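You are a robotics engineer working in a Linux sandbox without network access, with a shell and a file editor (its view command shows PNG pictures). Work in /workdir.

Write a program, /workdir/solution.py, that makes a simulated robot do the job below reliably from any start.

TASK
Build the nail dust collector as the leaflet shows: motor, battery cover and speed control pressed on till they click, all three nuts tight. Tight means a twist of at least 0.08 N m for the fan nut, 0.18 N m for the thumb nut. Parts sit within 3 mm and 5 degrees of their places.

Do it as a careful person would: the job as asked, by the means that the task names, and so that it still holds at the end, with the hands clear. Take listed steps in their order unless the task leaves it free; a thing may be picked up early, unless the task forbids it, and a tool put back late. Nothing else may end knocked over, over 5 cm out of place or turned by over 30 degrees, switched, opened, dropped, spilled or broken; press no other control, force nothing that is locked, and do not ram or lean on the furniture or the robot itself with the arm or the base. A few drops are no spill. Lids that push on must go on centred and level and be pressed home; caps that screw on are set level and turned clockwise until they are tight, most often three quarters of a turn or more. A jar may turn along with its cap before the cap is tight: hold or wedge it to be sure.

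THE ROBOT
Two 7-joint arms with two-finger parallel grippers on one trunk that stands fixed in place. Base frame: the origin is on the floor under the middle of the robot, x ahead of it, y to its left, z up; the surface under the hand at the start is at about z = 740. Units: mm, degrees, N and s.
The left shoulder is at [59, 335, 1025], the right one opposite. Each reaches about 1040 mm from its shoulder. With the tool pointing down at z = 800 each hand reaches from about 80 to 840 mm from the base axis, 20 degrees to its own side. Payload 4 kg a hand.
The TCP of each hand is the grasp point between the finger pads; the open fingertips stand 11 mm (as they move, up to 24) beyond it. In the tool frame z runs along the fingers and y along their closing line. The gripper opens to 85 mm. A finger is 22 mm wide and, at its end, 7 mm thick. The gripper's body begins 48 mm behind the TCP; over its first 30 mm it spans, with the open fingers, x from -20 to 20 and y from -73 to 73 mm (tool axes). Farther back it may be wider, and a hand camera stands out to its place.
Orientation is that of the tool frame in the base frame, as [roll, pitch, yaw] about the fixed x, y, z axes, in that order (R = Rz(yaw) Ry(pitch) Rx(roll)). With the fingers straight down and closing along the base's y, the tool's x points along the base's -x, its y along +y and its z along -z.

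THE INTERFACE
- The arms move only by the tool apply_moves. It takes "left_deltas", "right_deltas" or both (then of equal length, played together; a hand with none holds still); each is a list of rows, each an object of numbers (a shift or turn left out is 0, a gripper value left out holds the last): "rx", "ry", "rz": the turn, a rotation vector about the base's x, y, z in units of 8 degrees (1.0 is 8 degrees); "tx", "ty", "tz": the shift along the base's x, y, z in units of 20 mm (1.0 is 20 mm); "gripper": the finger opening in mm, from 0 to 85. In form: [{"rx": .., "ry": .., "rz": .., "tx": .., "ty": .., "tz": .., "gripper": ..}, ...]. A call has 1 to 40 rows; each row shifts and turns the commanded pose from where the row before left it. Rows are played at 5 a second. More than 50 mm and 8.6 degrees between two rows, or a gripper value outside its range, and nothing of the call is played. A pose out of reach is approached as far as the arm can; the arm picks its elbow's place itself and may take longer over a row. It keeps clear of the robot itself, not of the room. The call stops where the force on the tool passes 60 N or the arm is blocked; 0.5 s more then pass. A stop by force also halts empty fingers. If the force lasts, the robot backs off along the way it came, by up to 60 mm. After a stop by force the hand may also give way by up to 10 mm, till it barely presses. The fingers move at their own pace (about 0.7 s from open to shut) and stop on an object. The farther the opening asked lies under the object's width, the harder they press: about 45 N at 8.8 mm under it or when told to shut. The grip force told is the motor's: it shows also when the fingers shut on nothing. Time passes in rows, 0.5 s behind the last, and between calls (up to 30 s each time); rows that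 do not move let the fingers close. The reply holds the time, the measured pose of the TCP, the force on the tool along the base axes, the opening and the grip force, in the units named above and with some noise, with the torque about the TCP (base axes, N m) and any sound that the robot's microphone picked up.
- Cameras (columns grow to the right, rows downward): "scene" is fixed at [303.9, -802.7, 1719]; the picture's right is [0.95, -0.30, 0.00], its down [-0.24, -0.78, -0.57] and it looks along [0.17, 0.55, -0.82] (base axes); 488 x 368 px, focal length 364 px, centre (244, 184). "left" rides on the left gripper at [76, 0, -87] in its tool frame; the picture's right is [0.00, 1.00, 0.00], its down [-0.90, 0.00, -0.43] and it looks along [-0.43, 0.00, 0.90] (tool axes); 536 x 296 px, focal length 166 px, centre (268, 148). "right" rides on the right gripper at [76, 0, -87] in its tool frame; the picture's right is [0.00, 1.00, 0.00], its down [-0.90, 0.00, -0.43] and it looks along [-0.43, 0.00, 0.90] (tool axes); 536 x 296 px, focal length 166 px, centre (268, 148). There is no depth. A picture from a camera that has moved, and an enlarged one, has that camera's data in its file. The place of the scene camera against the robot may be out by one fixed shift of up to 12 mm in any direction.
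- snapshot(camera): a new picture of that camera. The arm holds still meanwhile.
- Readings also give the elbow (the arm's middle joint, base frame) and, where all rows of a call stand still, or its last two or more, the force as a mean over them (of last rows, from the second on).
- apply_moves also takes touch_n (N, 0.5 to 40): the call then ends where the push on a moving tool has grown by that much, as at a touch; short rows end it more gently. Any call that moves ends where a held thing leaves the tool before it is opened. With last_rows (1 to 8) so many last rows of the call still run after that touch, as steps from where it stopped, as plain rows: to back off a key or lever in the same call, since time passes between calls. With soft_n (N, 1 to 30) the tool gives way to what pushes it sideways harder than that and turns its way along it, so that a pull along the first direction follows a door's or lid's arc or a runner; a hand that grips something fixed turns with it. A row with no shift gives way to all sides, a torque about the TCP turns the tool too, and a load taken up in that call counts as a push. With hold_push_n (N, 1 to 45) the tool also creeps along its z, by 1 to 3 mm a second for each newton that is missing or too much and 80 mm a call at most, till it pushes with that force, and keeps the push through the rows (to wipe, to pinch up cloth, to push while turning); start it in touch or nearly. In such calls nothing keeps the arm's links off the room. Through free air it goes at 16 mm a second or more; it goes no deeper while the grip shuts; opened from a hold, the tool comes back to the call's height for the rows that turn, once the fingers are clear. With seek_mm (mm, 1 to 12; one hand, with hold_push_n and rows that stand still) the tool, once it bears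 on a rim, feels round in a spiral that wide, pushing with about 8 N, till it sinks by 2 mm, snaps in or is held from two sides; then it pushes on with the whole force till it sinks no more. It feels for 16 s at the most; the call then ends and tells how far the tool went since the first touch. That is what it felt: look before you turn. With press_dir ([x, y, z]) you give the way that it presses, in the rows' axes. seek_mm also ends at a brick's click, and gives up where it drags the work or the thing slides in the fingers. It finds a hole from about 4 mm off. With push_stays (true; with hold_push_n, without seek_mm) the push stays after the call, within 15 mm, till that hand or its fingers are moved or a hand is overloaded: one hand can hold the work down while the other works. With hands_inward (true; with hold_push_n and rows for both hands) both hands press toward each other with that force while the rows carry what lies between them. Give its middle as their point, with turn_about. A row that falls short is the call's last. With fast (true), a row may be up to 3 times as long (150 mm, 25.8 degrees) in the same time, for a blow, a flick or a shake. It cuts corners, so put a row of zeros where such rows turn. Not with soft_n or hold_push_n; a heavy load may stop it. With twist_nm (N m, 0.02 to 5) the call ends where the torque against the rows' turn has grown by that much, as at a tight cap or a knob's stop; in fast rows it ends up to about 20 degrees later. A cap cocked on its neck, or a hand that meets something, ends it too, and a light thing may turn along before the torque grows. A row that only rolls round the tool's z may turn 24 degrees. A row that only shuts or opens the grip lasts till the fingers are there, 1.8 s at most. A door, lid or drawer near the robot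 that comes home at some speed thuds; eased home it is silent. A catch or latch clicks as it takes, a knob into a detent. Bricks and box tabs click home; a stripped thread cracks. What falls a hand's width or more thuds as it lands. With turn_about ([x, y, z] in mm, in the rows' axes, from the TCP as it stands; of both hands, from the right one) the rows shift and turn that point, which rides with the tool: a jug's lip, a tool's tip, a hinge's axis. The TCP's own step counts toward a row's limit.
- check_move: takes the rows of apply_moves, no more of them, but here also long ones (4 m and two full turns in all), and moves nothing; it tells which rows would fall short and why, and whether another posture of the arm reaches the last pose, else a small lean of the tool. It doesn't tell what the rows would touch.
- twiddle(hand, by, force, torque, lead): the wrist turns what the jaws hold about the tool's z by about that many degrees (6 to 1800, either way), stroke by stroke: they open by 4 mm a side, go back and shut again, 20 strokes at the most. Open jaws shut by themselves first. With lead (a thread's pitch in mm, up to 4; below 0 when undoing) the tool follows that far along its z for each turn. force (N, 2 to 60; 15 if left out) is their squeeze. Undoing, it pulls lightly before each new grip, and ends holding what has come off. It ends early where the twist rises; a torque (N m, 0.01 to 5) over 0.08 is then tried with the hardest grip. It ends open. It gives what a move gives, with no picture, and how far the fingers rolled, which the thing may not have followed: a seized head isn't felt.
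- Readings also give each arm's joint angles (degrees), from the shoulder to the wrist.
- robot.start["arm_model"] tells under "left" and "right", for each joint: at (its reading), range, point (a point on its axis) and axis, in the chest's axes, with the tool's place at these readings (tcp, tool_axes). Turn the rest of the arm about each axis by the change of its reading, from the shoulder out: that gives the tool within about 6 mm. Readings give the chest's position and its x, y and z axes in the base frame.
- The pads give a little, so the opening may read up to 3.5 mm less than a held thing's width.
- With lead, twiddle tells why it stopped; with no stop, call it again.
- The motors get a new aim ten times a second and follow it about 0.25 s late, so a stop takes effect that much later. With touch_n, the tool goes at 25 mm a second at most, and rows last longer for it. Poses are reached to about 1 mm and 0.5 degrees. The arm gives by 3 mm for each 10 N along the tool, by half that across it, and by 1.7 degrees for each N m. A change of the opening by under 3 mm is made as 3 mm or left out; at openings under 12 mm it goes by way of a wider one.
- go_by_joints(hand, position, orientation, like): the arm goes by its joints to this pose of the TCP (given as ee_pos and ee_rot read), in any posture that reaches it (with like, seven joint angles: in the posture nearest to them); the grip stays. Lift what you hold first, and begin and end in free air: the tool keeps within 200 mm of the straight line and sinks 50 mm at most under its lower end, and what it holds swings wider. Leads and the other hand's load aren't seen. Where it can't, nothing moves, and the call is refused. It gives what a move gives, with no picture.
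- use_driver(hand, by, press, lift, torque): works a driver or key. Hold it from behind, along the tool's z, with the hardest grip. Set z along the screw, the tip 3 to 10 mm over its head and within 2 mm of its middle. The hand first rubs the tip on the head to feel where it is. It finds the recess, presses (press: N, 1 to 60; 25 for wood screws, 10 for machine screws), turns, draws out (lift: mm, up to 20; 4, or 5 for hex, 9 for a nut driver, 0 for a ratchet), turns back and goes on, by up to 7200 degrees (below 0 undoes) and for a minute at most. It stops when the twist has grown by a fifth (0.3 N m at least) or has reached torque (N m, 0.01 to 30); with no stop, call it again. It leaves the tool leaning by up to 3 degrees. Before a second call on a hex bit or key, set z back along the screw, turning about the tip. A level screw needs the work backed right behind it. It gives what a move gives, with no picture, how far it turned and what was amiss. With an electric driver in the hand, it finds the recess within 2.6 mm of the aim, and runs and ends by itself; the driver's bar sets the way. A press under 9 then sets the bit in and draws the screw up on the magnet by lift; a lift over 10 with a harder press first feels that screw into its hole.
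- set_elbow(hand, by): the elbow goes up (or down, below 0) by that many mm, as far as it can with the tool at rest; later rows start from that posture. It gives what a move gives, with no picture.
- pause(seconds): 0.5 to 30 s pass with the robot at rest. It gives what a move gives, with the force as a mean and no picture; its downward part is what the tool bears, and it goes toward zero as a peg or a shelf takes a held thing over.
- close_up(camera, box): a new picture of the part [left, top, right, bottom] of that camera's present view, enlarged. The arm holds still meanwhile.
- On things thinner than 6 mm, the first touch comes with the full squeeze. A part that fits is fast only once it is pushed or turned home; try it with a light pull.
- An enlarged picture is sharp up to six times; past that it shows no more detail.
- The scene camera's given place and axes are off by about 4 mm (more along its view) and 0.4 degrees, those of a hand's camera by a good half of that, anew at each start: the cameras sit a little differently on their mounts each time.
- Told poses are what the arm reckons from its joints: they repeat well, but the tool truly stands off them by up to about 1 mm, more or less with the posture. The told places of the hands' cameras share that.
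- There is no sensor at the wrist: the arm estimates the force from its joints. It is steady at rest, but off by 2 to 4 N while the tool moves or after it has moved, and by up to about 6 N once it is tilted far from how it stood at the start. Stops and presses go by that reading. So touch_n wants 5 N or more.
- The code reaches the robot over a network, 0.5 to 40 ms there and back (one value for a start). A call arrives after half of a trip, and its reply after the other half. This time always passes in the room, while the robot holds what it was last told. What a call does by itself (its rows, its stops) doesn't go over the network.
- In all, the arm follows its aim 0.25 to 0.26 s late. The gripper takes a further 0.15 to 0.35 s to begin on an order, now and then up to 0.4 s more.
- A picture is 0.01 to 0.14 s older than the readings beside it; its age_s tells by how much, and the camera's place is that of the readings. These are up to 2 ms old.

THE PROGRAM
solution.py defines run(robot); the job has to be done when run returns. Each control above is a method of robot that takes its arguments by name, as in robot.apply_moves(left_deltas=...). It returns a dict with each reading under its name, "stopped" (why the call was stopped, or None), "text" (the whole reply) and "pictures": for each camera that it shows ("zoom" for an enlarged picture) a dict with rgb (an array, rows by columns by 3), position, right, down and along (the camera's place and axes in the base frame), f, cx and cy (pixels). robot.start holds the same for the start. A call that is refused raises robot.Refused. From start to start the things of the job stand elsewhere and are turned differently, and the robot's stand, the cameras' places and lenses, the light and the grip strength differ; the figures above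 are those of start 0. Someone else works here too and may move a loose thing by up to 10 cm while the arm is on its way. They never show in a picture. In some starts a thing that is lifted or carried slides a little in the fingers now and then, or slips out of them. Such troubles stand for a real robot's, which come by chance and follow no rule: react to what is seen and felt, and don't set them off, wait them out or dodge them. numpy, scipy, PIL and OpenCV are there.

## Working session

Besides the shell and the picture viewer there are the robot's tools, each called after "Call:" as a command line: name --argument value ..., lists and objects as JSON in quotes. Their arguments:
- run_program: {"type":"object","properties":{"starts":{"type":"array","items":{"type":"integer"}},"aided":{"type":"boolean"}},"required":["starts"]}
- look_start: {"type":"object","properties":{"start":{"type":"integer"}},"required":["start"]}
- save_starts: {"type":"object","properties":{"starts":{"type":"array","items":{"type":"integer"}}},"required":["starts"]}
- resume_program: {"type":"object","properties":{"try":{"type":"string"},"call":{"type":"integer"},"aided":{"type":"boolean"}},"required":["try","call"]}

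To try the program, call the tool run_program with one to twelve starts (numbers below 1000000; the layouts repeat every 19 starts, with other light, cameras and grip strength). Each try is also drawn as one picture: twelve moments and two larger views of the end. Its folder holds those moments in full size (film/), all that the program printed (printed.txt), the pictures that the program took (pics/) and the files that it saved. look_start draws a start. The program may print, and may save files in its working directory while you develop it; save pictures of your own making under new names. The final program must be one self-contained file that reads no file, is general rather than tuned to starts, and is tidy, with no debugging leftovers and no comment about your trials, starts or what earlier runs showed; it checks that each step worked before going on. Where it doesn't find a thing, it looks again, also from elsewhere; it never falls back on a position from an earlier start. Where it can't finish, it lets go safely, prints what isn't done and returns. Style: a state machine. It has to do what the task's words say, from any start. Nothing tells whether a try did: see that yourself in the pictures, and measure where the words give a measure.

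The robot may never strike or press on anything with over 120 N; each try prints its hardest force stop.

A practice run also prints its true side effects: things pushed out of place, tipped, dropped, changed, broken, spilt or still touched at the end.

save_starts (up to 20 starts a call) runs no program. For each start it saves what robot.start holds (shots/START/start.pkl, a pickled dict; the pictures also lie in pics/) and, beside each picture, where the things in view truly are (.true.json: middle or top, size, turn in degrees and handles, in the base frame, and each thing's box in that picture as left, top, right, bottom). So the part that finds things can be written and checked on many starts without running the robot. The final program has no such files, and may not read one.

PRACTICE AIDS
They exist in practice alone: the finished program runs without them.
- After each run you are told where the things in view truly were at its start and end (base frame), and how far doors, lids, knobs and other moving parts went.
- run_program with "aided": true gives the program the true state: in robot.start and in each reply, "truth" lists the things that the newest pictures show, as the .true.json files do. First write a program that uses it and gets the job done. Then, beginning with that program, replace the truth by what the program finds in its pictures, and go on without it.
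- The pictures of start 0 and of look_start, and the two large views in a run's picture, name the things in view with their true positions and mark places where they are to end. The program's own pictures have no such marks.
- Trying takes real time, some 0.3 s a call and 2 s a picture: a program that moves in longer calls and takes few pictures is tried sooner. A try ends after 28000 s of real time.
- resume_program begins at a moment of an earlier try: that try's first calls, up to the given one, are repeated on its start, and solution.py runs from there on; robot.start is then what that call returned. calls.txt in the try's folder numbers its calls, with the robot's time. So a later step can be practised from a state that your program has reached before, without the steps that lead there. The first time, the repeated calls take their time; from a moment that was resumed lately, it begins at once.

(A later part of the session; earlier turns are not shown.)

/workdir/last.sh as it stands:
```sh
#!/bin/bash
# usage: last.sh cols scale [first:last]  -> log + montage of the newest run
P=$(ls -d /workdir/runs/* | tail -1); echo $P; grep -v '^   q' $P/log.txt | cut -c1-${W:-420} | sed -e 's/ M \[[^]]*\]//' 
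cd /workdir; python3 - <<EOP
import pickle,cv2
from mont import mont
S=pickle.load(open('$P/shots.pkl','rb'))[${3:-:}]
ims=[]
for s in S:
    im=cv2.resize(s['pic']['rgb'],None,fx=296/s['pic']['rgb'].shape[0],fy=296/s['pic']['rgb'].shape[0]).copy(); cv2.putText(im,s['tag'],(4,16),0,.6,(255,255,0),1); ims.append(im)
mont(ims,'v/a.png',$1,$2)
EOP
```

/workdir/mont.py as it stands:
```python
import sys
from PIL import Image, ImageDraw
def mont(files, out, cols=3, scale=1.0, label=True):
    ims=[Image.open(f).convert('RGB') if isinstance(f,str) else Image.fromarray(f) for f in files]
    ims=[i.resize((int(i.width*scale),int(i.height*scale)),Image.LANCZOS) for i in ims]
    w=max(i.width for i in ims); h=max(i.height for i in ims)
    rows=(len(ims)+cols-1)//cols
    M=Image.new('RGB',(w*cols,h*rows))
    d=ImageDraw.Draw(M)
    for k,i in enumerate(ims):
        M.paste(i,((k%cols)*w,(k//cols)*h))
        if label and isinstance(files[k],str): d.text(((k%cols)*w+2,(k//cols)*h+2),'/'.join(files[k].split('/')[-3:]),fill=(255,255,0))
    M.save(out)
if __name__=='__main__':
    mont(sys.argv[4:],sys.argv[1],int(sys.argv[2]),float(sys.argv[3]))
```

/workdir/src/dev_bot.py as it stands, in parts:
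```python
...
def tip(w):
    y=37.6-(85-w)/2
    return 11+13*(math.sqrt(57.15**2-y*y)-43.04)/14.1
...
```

View /workdir/v/a.png

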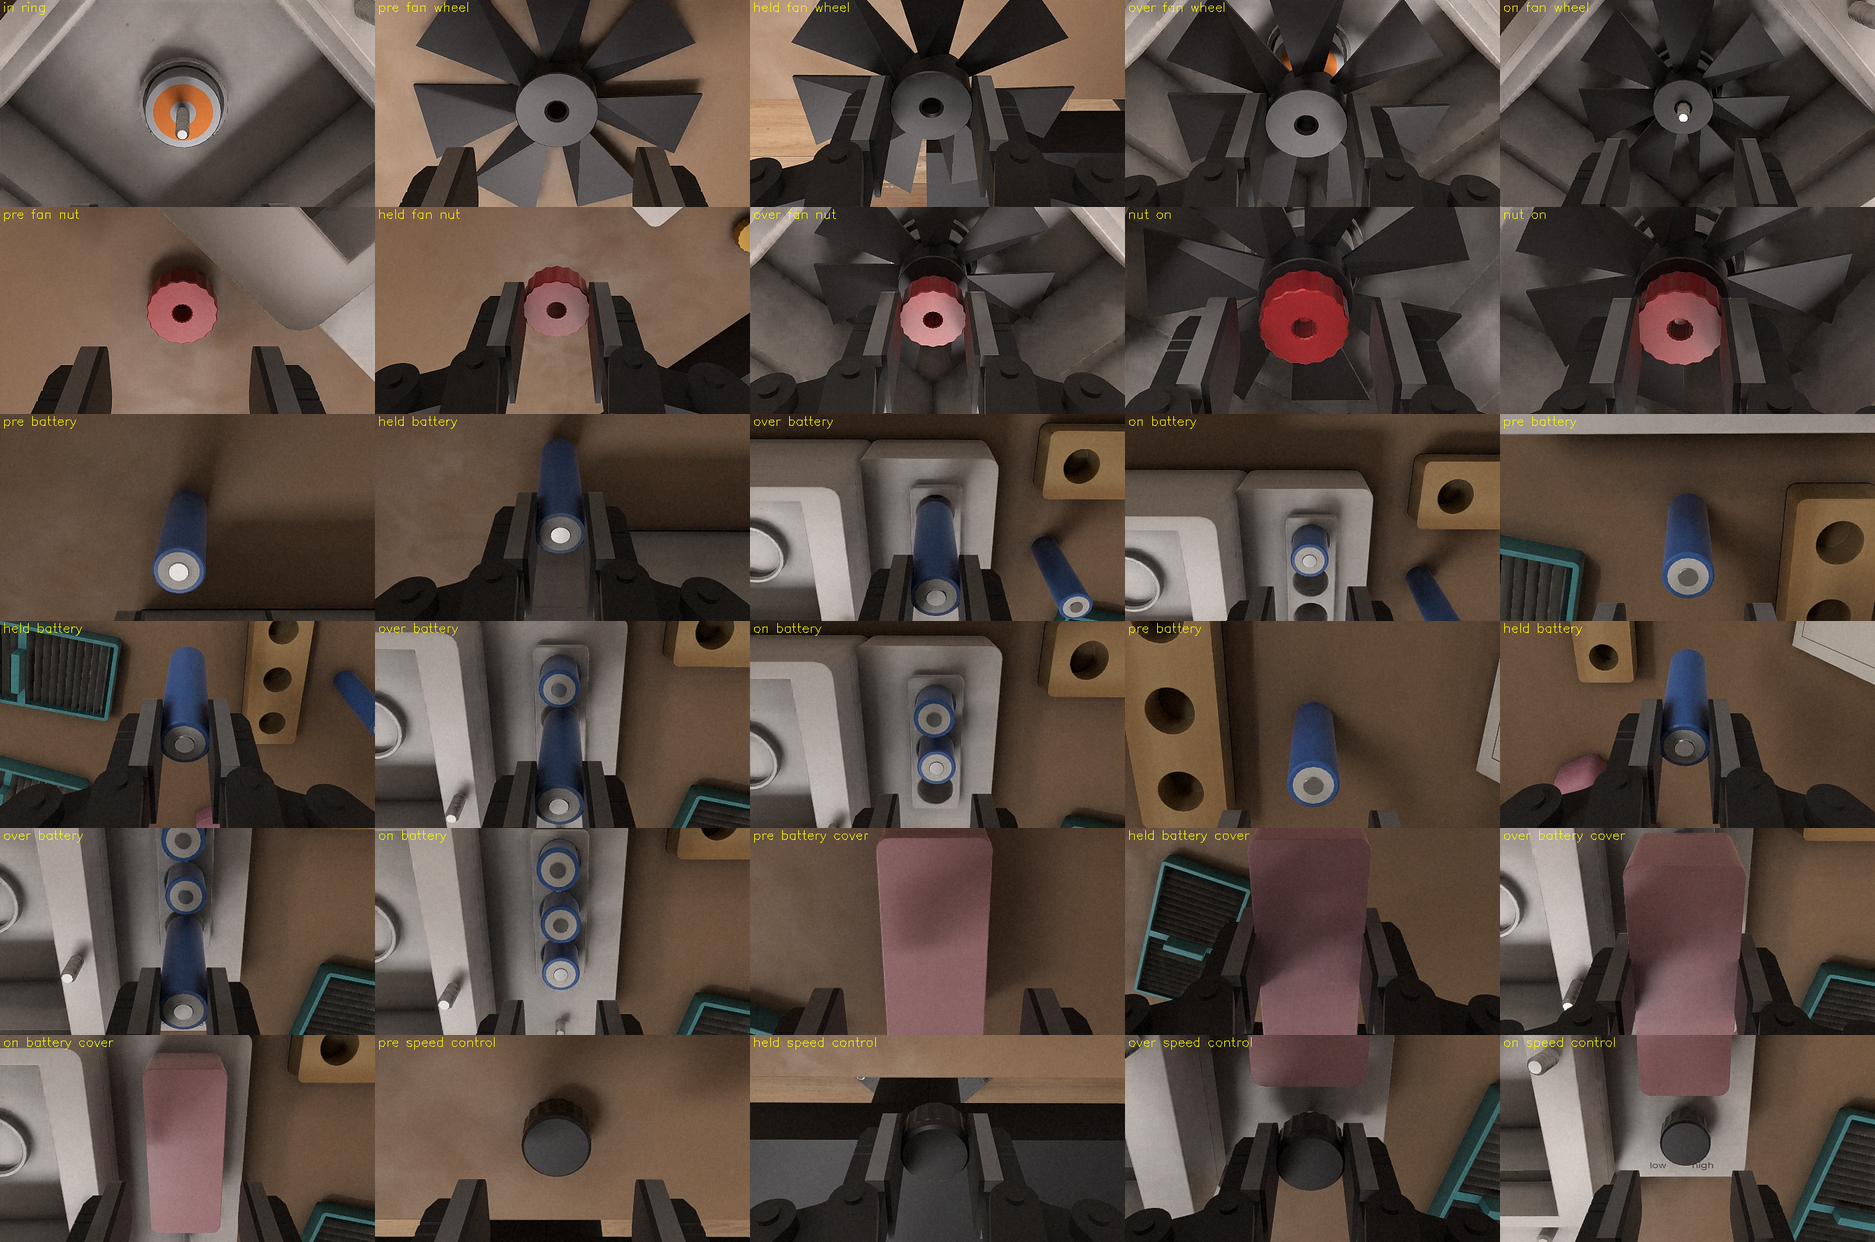

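```bash
cd /workdir
sed -n 44,58p runs/010_start2/calls.txt | tr '\n' ';'
```

```text
44 75.1 s apply_moves;45 75.1 s close_up;46 77.7 s apply_moves;47 79.0 s apply_moves;48 80.1 s apply_moves;49 80.1 s close_up;50 81.0 s apply_moves;51 82.8 s go_by_joints;52 83.9 s apply_moves;53 83.9 s close_up;54 84.8 s apply_moves;55 86.0 s apply_moves;56 87.5 s apply_moves;57 89.4 s apply_moves;58 89.4 s close_up;
```

```bash
cd /workdir && ls && cat src/a_core.py
```

```text
devfit.py
fith.py
last.sh
lib0.py
mont.py
pics
runs
shots
showstarts.py
solution.py
src
start0
t1.py
v
import itertools
import math

import cv2
import numpy as np
from scipy import ndimage, optimize
from scipy.spatial.transform import Rotation

HANDS = ("left", "right")
UP = np.array([0.0, 0.0, 1.0])


# ----------------------------------------------------------------------------
# Geometry
# ----------------------------------------------------------------------------

def vec(*values):
    return np.array(values, float)


def norm(v):
    return float(np.linalg.norm(v))


def wrap(angle, period=360.0):
    """The equivalent angle nearest to zero."""
    return (angle + period / 2) % period - period / 2


def rot_z(degrees):
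    c, s = math.cos(math.radians(degrees)), math.sin(math.radians(degrees))
    return np.array([[c, -s, 0.0], [s, c, 0.0], [0.0, 0.0, 1.0]])


def rot_y(degrees):
    c, s = math.cos(math.radians(degrees)), math.sin(math.radians(degrees))
    return np.array([[c, 0.0, s], [0.0, 1.0, 0.0], [-s, 0.0, c]])


def from_rotvec(degrees):
    return Rotation.from_rotvec(degrees, degrees=True).as_matrix()


def to_rotvec(matrix):
    return Rotation.from_matrix(matrix).as_rotvec(degrees=True)


def heading(v):
    return math.degrees(math.atan2(v[1], v[0]))


def tool_down(yaw, lean=0.0):
    """Tool axes with the camera on the side `yaw`; a lean lifts that side."""
    return rot_z(yaw) @ np.diag([1.0, -1.0, -1.0]) @ rot_y(lean)


class Pose:
    """A rigid transform."""

    def __init__(self, p=(0.0, 0.0, 0.0), R=None):
        self.p = np.array(p, float)
        self.R = np.eye(3) if R is None else np.array(R, float)

    def __matmul__(self, other):
        return Pose(self.p + self.R @ other.p, self.R @ other.R)

    def __call__(self, points):
        return np.asarray(points, float) @ self.R.T + self.p

    def inverse(self):
        return Pose(-self.R.T @ self.p, self.R.T)

    def shifted(self, by):
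        return Pose(self.p + by, self.R)

    def raised(self, by):
        return self.shifted(UP * by)

    def at_height(self, z):
        return self.raised(z - self.p[2])

    @property
    def yaw(self):
        return heading(self.R[:, 0])


def upright(x, y, z, yaw=0.0):
    return Pose((x, y, z), rot_z(yaw))


class Kinematics:
    """Closed-form postures of one arm, close enough to choose among them."""

    def __init__(self, start, hand):
        model = start["arm_model"][hand]
        points = np.array(model["point"], float)
        self.shoulder = vec(*points[0][:2], points[1][2]) + start["chest position"]
        self.upper = norm(points[3] - points[1])
        self.fore = norm(points[5] - points[3])
        self.hand = norm(np.array(model["tcp"]) - points[5])
        self.limits = np.array(model["range"], float)
        self.side = -float(np.sign(model["axis"][0][2]))

    def posture(self, tool, swivel=0.0):
        """Joint angles with the third joint at `swivel`, or None."""
        wrist = tool.p - self.hand * tool.R[:, 2] - self.shoulder
        cosine = (wrist @ wrist - self.upper ** 2 - self.fore ** 2) / (2 * self.upper * self.fore)
        if abs(cosine) > 1:
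            return None
        elbow = math.degrees(math.acos(cosine))
        v = rot_z(swivel) @ (vec(0, 0, self.upper) + rot_y(elbow) @ vec(0, 0, self.fore))
        ahead = wrist[0] ** 2 + wrist[1] ** 2 - v[1] ** 2
        if ahead <= 0:
            return None
        ahead = math.sqrt(ahead)
        lift = heading((wrist[2], ahead)) - heading((v[2], v[0]))
        swing = heading(wrist) - heading((ahead, v[1]))
        m = (rot_z(swing) @ rot_y(lift) @ rot_z(swivel) @ rot_y(elbow)).T @ tool.R
        bend = math.degrees(math.acos(np.clip(m[2, 2], -1, 1)))
        twist, roll = heading(m[:, 2]), wrap(heading((-m[2, 0], m[2, 1])) - 180)
        if abs(twist) > 120:
            twist, bend, roll = wrap(twist + 180), -bend, wrap(roll + 180)
        s = self.side
        return vec(-s * swing, lift, s * swivel, elbow, s * twist, bend, s * roll)

    def comfortable(self, tool, roll_room=8.0, elbow_room=16.0):
        """An elbow-up posture that keeps off the joints' ends, or None."""
        room = vec(8, 8, 8, 3, 8, 4, roll_room)
        for swivel in (0, 20, -20, 40, -40):
            q = self.posture(tool, swivel)
            if q is None or q[3] < elbow_room:
                return None
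            if np.all(q > self.limits[:, 0] + room) and np.all(q < self.limits[:, 1] - room):
                return q
        return None

    def azimuth(self, point):
        return heading(np.asarray(point)[:2] - self.shoulder[:2])


# ----------------------------------------------------------------------------
# Pictures
# ----------------------------------------------------------------------------

class View:
    """One picture with its camera; `mount` is that camera's calibration."""

    def __init__(self, picture, mount=None, tool=None, opening=None):
        self.rgb = np.asarray(picture["rgb"])
        axes = np.column_stack([picture[k] for k in ("right", "down", "along")])
        u, _, vt = np.linalg.svd(axes)
        self.told = Pose(picture["position"], u @ vt)
        self.f = float(picture["f"])
        self.centre = vec(picture["cx"] - 0.5, picture["cy"] - 0.5)
        self.size = vec(self.rgb.shape[1], self.rgb.shape[0])
        self.mount, self.tool, self.opening = mount, tool, opening

    @property
    def camera(self):
        return self.told if self.mount is None else self.told @ self.mount.error

    def project(self, points, camera=None):
        camera = camera or self.camera
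        local = (np.asarray(points, float) - camera.p) @ camera.R
        return self.centre + self.f * local[..., :2] / np.maximum(local[..., 2:], 1.0)

    def rays(self, pixels):
        flat = (np.asarray(pixels, float) - self.centre) / self.f
        return np.concatenate([flat, np.ones_like(flat[..., :1])], -1) @ self.camera.R.T

    def on_level(self, pixels, z):
        """Where the pixels' rays meet the level z."""
        rays, origin = self.rays(pixels), self.camera.p
        return origin + rays * (z - origin[2]) / np.minimum(rays[..., 2:], -1e-3)

    def inside(self, pixels, margin=0.0):
        return np.all((pixels >= margin) & (pixels <= self.size - 1 - margin), -1)


def sample(image, pixels):
    """Bilinear look-up at an array of pixel positions."""
    shape = pixels.shape[:-1]
    flat = pixels.reshape(-1, 2).astype(np.float32)
    width = min(max(len(flat), 1), 1024)
    padded = np.zeros((-(-max(len(flat), 1) // width) * width, 2), np.float32)
    padded[:len(flat)] = flat
    out = cv2.remap(image, padded.reshape(-1, width, 2), None, cv2.INTER_LINEAR,
                    borderMode=cv2.BORDER_REPLICATE)
    return out.reshape(-1, *image.shape[2:])[:len(flat)].reshape(*shape, *image.shape[2:])
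```

```bash
cd /workdir && cat src/dev_bot.py t1.py last.sh && ls runs && tail -30 runs/010_start2/calls.txt
```

```text
import pickle, time, os
T0=time.time()
LOG=open('log.txt','w',buffering=1)
def log(*a): print(*a,file=LOG)
class Bot:
    def __init__(s,robot):
        s.r=robot; s.last=robot.start; s.shots=[]
        m=robot.start if 'arm_model' in robot.start else pickle.load(open('/workdir/shots/0/start.pkl','rb'))
        s.k={h:Kinematics(m,h) for h in HANDS}
        s.cmd={h:s.pose(h) for h in HANDS}
    def pose(s,h):
        return Pose(s.last[h+'_ee_pos'],Rotation.from_euler('xyz',s.last[h+'_ee_rot'],degrees=True).as_matrix())
    def rep(s,what,h,T=None):
        P=s.pose(h); l=s.last
        extra=[x for x in l['text'].split('\n') if not x.startswith(('left_','right_','chest','clock')) and 'joints allow' not in x]
        extra=[x.replace('; the commanded pose now lies on the row\'s line, as far along as the tool got','').replace('; the commanded pose is now the measured one','').replace('the force on the tool changed by as much as was asked','TOUCH') for x in extra]
        log(what,h[0],'t%.0f/%.0f'%(l['clock'],time.time()-T0),np.round(P.p,1),'' if T is None else 'e'+str(np.round(P.p-T.p,1)),'F',*l[h+'_ft_force'],'Mz',l[h+'_wrist_torque'][2],'w',l[h+'_width'],l[h+'_finger_force'],*extra)
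    def go(s,h,T,**kw):
        q=s.k[h].comfortable(T,**kw)
        if q is None: log('UNREACHABLE',h,T.p); return False
        try:
            s.last=s.r.go_by_joints(hand=h,position=T.p.tolist(),orientation=Rotation.from_matrix(T.R).as_euler('xyz',degrees=True).tolist(),like=q.tolist())
        except s.r.Refused as e:
            log('REFUSED',e); return False
        s.cmd[h]=T; s.rep('go',h,T); log('   q',np.round(q).tolist(),s.last[h+'_joint angles'])
        return True
    def move(s,h,T,step=30,ang=6,g=None,still=0,**kw):
        P=s.cmd[h]; d=T.p-P.p; rv=to_rotvec(T.R@P.R.T)
        n=int(max(1,np.ceil(norm(d)/step),np.ceil(norm(rv)/ang)))
        row=dict(zip(('tx','ty','tz','rx','ry','rz'),map(float,[*(d/n/20),*(rv/n/8)])))
        if g is not None: row['gripper']=float(g)
        rows=[dict(row) for _ in range(n)]+[{'tx':0.0}]*still
        for i in range(0,len(rows),40):
            s.last=s.r.apply_moves(**{h+'_deltas':rows[i:i+40]},**kw)
        s.cmd[h]=T; t=s.last['text']
        if "on the row's line" in t: s.cmd[h]=Pose(P.p+d*((s.pose(h).p-P.p)@d)/(d@d),T.R)
        elif 'now the measured' in t or 'out of reach' in t: s.cmd[h]=s.pose(h)
        s.rep('move',h,T); return s.last
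    def grip(s,h,g):
        s.last=s.r.apply_moves(**{h+'_deltas':[{'gripper':float(g)},{'tx':0.0}]}); s.rep('grip %g'%g,h)
    def call(s,name,h,**kw):
        s.last=getattr(s.r,name)(**kw)
        if name=='twiddle': s.cmd[h]=s.pose(h)
        if 'hold_push_n' in kw: s.cmd[h]=s.cmd[h].at_height(s.pose(h).p[2]-0.5*s.last[h+'_ft_force'][2])
        s.rep(name+str({k:v for k,v in kw.items() if 'deltas' not in k}),h); return s.last
    def zoom(s,h,P,z,tag='',cam=None):
        T=s.pose(h); v=T.inverse()(P)-vec(76,0,-87)
        a=v@vec(-.4305,0,.9026); u=268+166.3*v[1]/a; w=148+166.3*(v@vec(-.9026,0,-.4305))/a
        bw,bh=268/z,148/z
        u=np.clip(u,bw,536-bw); w=np.clip(w,bh,296-bh)
        o=s.r.close_up(camera=h,box=[float(u-bw),float(w-bh),float(u+bw),float(w+bh)])
        s.shots.append(dict(hand=h,tag=tag,pic=o['pictures']['zoom'],pos=s.last[h+'_ee_pos'],rot=s.last[h+'_ee_rot'],width=s.last[h+'_width'],keys=list(o),truth=o.get('truth')))
        pickle.dump(s.shots,open('shots.pkl','wb'))
        return o
    def aim(s,P,dist,R):
        return Pose(np.array(P)-dist*(R@vec(-.4305,0,.9026))-R@vec(76,0,-87),R)
def truth(robot,name):
    return [t for t in robot.start['truth'] if t['name']==name]
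def tip(w):
    y=37.6-(85-w)/2
    return 11+13*(math.sqrt(57.15**2-y*y)-43.04)/14.1
def scene(b,P,z=6,tag='scene'):
    v=View(b.sc); u,w=v.project(P); bw,bh=244/z,184/z
    u=np.clip(u,bw,488-bw); w=np.clip(w,bh,368-bh)
    o=b.r.close_up(camera='scene',box=[float(u-bw),float(w-bh),float(u+bw),float(w+bh)])
    b.shots.append(dict(hand='scene',tag=tag,pic=o['pictures']['zoom'],truth=o.get('truth'))); pickle.dump(b.shots,open('shots.pkl','wb'))
    return o
def tr(o,name):
    t=[t for t in o.get('truth',[]) if t['name']==name]; log('   truth',*[(x['name'],x['centre'],x['yaw'],x['tilt'],x['foot_top_z']) for x in t]); return t
def travel(b,h,T):
    b.go(h,T)
def pick(b,h,P,yaw,w,tipz,opening=None,lean=0,name=None,g=None):
    R=tool_down(yaw,lean); T=Pose(vec(P[0],P[1],740+tipz)-R[:,2]*tip(w),R)
    b.go(h,T.at_height(900)); b.move(h,T.raised(45),g=opening or w+14); 
    b.zoom(h,vec(P[0],P[1],748),4,'pre '+str(name))
    b.move(h,T.raised(8));b.move(h,T,step=4,touch_n=10); b.grip(h,max(w-10,0) if g is None else g); b.move(h,T.at_height(900),step=20)
    o=b.zoom(h,b.pose(h)(vec(0,0,20)),3,'held '+str(name)); tr(o,name); return T
def still(h,n=2): return {h+'_deltas':[{'tx':0.0}]*n}
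def put(b,h,name,T,P,yaw,z0,z1,opening,press=0,off=(0,0)):
    A=Pose(vec(P[0]+off[0],P[1]+off[1],T.p[2]),tool_down(yaw))
    b.go(h,A.at_height(920)); b.move(h,A.raised(z0),still=1); b.zoom(h,vec(P[0],P[1],740+z0),3,'over '+name)
    b.move(h,A.raised(z1-3),step=4,touch_n=8)
    if press:
        for f in (20,32,45):
            b.call('apply_moves',h,**still(h,6),hold_push_n=f)
            if 'heard' in b.last['text']: break
        b.call('apply_moves',h,**still(h,6),hold_push_n=4)
    if opening: 
        b.grip(h,opening); b.move(h,b.cmd[h].raised(50)); tr(b.zoom(h,vec(P[0],P[1],740+z1+10),3,'on '+name),name); b.move(h,b.cmd[h].at_height(900))
def run(robot):
    b=Bot(robot)
    import json
    TT={}
    for c in ('scene','right','left'):
        for t in json.load(open(f'/workdir/shots/2/pics/000_{c}.true.json'))['things']: TT[(t['name'],tuple(t['centre']))]=t
    def truth(n): return [t for t in TT.values() if t['name']==n]
    H=vec(490.2,84.3,740); h='left'
    b.cmd[h]=Pose(H,tool_down(-45))
    b.call('apply_moves',h,**still(h,6),hold_push_n=4)
    b.grip(h,44); b.move(h,b.cmd[h].at_height(880)); tr(b.zoom(h,H+vec(0,0,10),4,'in ring'),'fan motor')
    T=pick(b,h,truth('fan wheel')[0]['centre'],0,31,9,name='fan wheel')
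    put(b,h,'fan wheel',T,H,-45,56,23,39)
    T=pick(b,h,truth('fan nut')[0]['centre'],-45,26,2,name='fan nut')
    put(b,h,'fan nut',T,H,-45,56,44,0)
    for i in range(2):
        b.call('twiddle',h,hand=h,by=1800,force=15,torque=0.12,lead=1.0); o=b.zoom(h,H+vec(0,0,45),4,'nut on')
        for n in ('fan nut','fan wheel','fan motor','collector housing'): tr(o,n)
        if b.last['fingers rolled']<500: break
    b.move(h,b.cmd[h].at_height(900))
    b.go(h,Pose((350,450,1000),tool_down(0)))
    h='right'
    H=vec(*tr(o,'collector housing')[0]['centre'][:2],740)+vec(25.6,35.5,0)
    for k,t in enumerate(truth('battery')):
        T=pick(b,h,t['centre'],0 if t['centre'][1]>0 else 90,18,50,name='battery')
        put(b,h,'battery',T,H+vec(48-24*k,-124,0),0,54,0,26)
    t=truth('battery cover')[0]
    T=pick(b,h,t['centre'],t['yaw']+90,34,15,name='battery cover')
    put(b,h,'battery cover',T,H+vec(24,-124,0),0,80,41,40,press=1)
    T=pick(b,h,truth('speed control')[0]['centre'],0,25,3,name='speed control')
    put(b,h,'speed control',T,H+vec(-47,-124,0),0,58,41,33,press=1)
#!/bin/bash
# usage: last.sh cols scale [first:last]  -> log + montage of the newest run
P=$(ls -d /workdir/runs/* | tail -1); echo $P; grep -v '^   q' $P/log.txt | cut -c1-${W:-420} | sed -e 's/ M \[[^]]*\]//' 
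cd /workdir; python3 - <<EOP
import pickle,cv2
from mont import mont
S=pickle.load(open('$P/shots.pkl','rb'))[${3:-:}]
ims=[]
for s in S:
    im=cv2.resize(s['pic']['rgb'],None,fx=296/s['pic']['rgb'].shape[0],fy=296/s['pic']['rgb'].shape[0]).copy(); cv2.putText(im,s['tag'],(4,16),0,.6,(255,255,0),1); ims.append(im)
mont(ims,'v/a.png',$1,$2)
EOP
001_start0
003_start0
004_start0
005_start0
006_start2
007_start2
008_start2
009_start2
010_start2
124 286.8 s go_by_joints
125 288.1 s apply_moves
126 288.1 s close_up
127 290.9 s apply_moves
128 292.6 s apply_moves
129 294.3 s apply_moves
130 296.0 s apply_moves
131 297.8 s apply_moves
132 298.6 s apply_moves
133 298.7 s close_up
134 299.6 s apply_moves
135 301.9 s go_by_joints
136 303.0 s apply_moves
137 303.0 s close_up
138 304.0 s apply_moves
139 304.9 s apply_moves
140 306.4 s apply_moves
141 308.3 s apply_moves
142 308.3 s close_up
143 310.1 s go_by_joints
144 311.7 s apply_moves
145 311.7 s close_up
146 313.5 s apply_moves
147 315.2 s apply_moves
148 316.9 s apply_moves
149 318.6 s apply_moves
150 319.9 s apply_moves
151 320.8 s apply_moves
152 320.8 s close_up
153 321.8 s apply_moves
```

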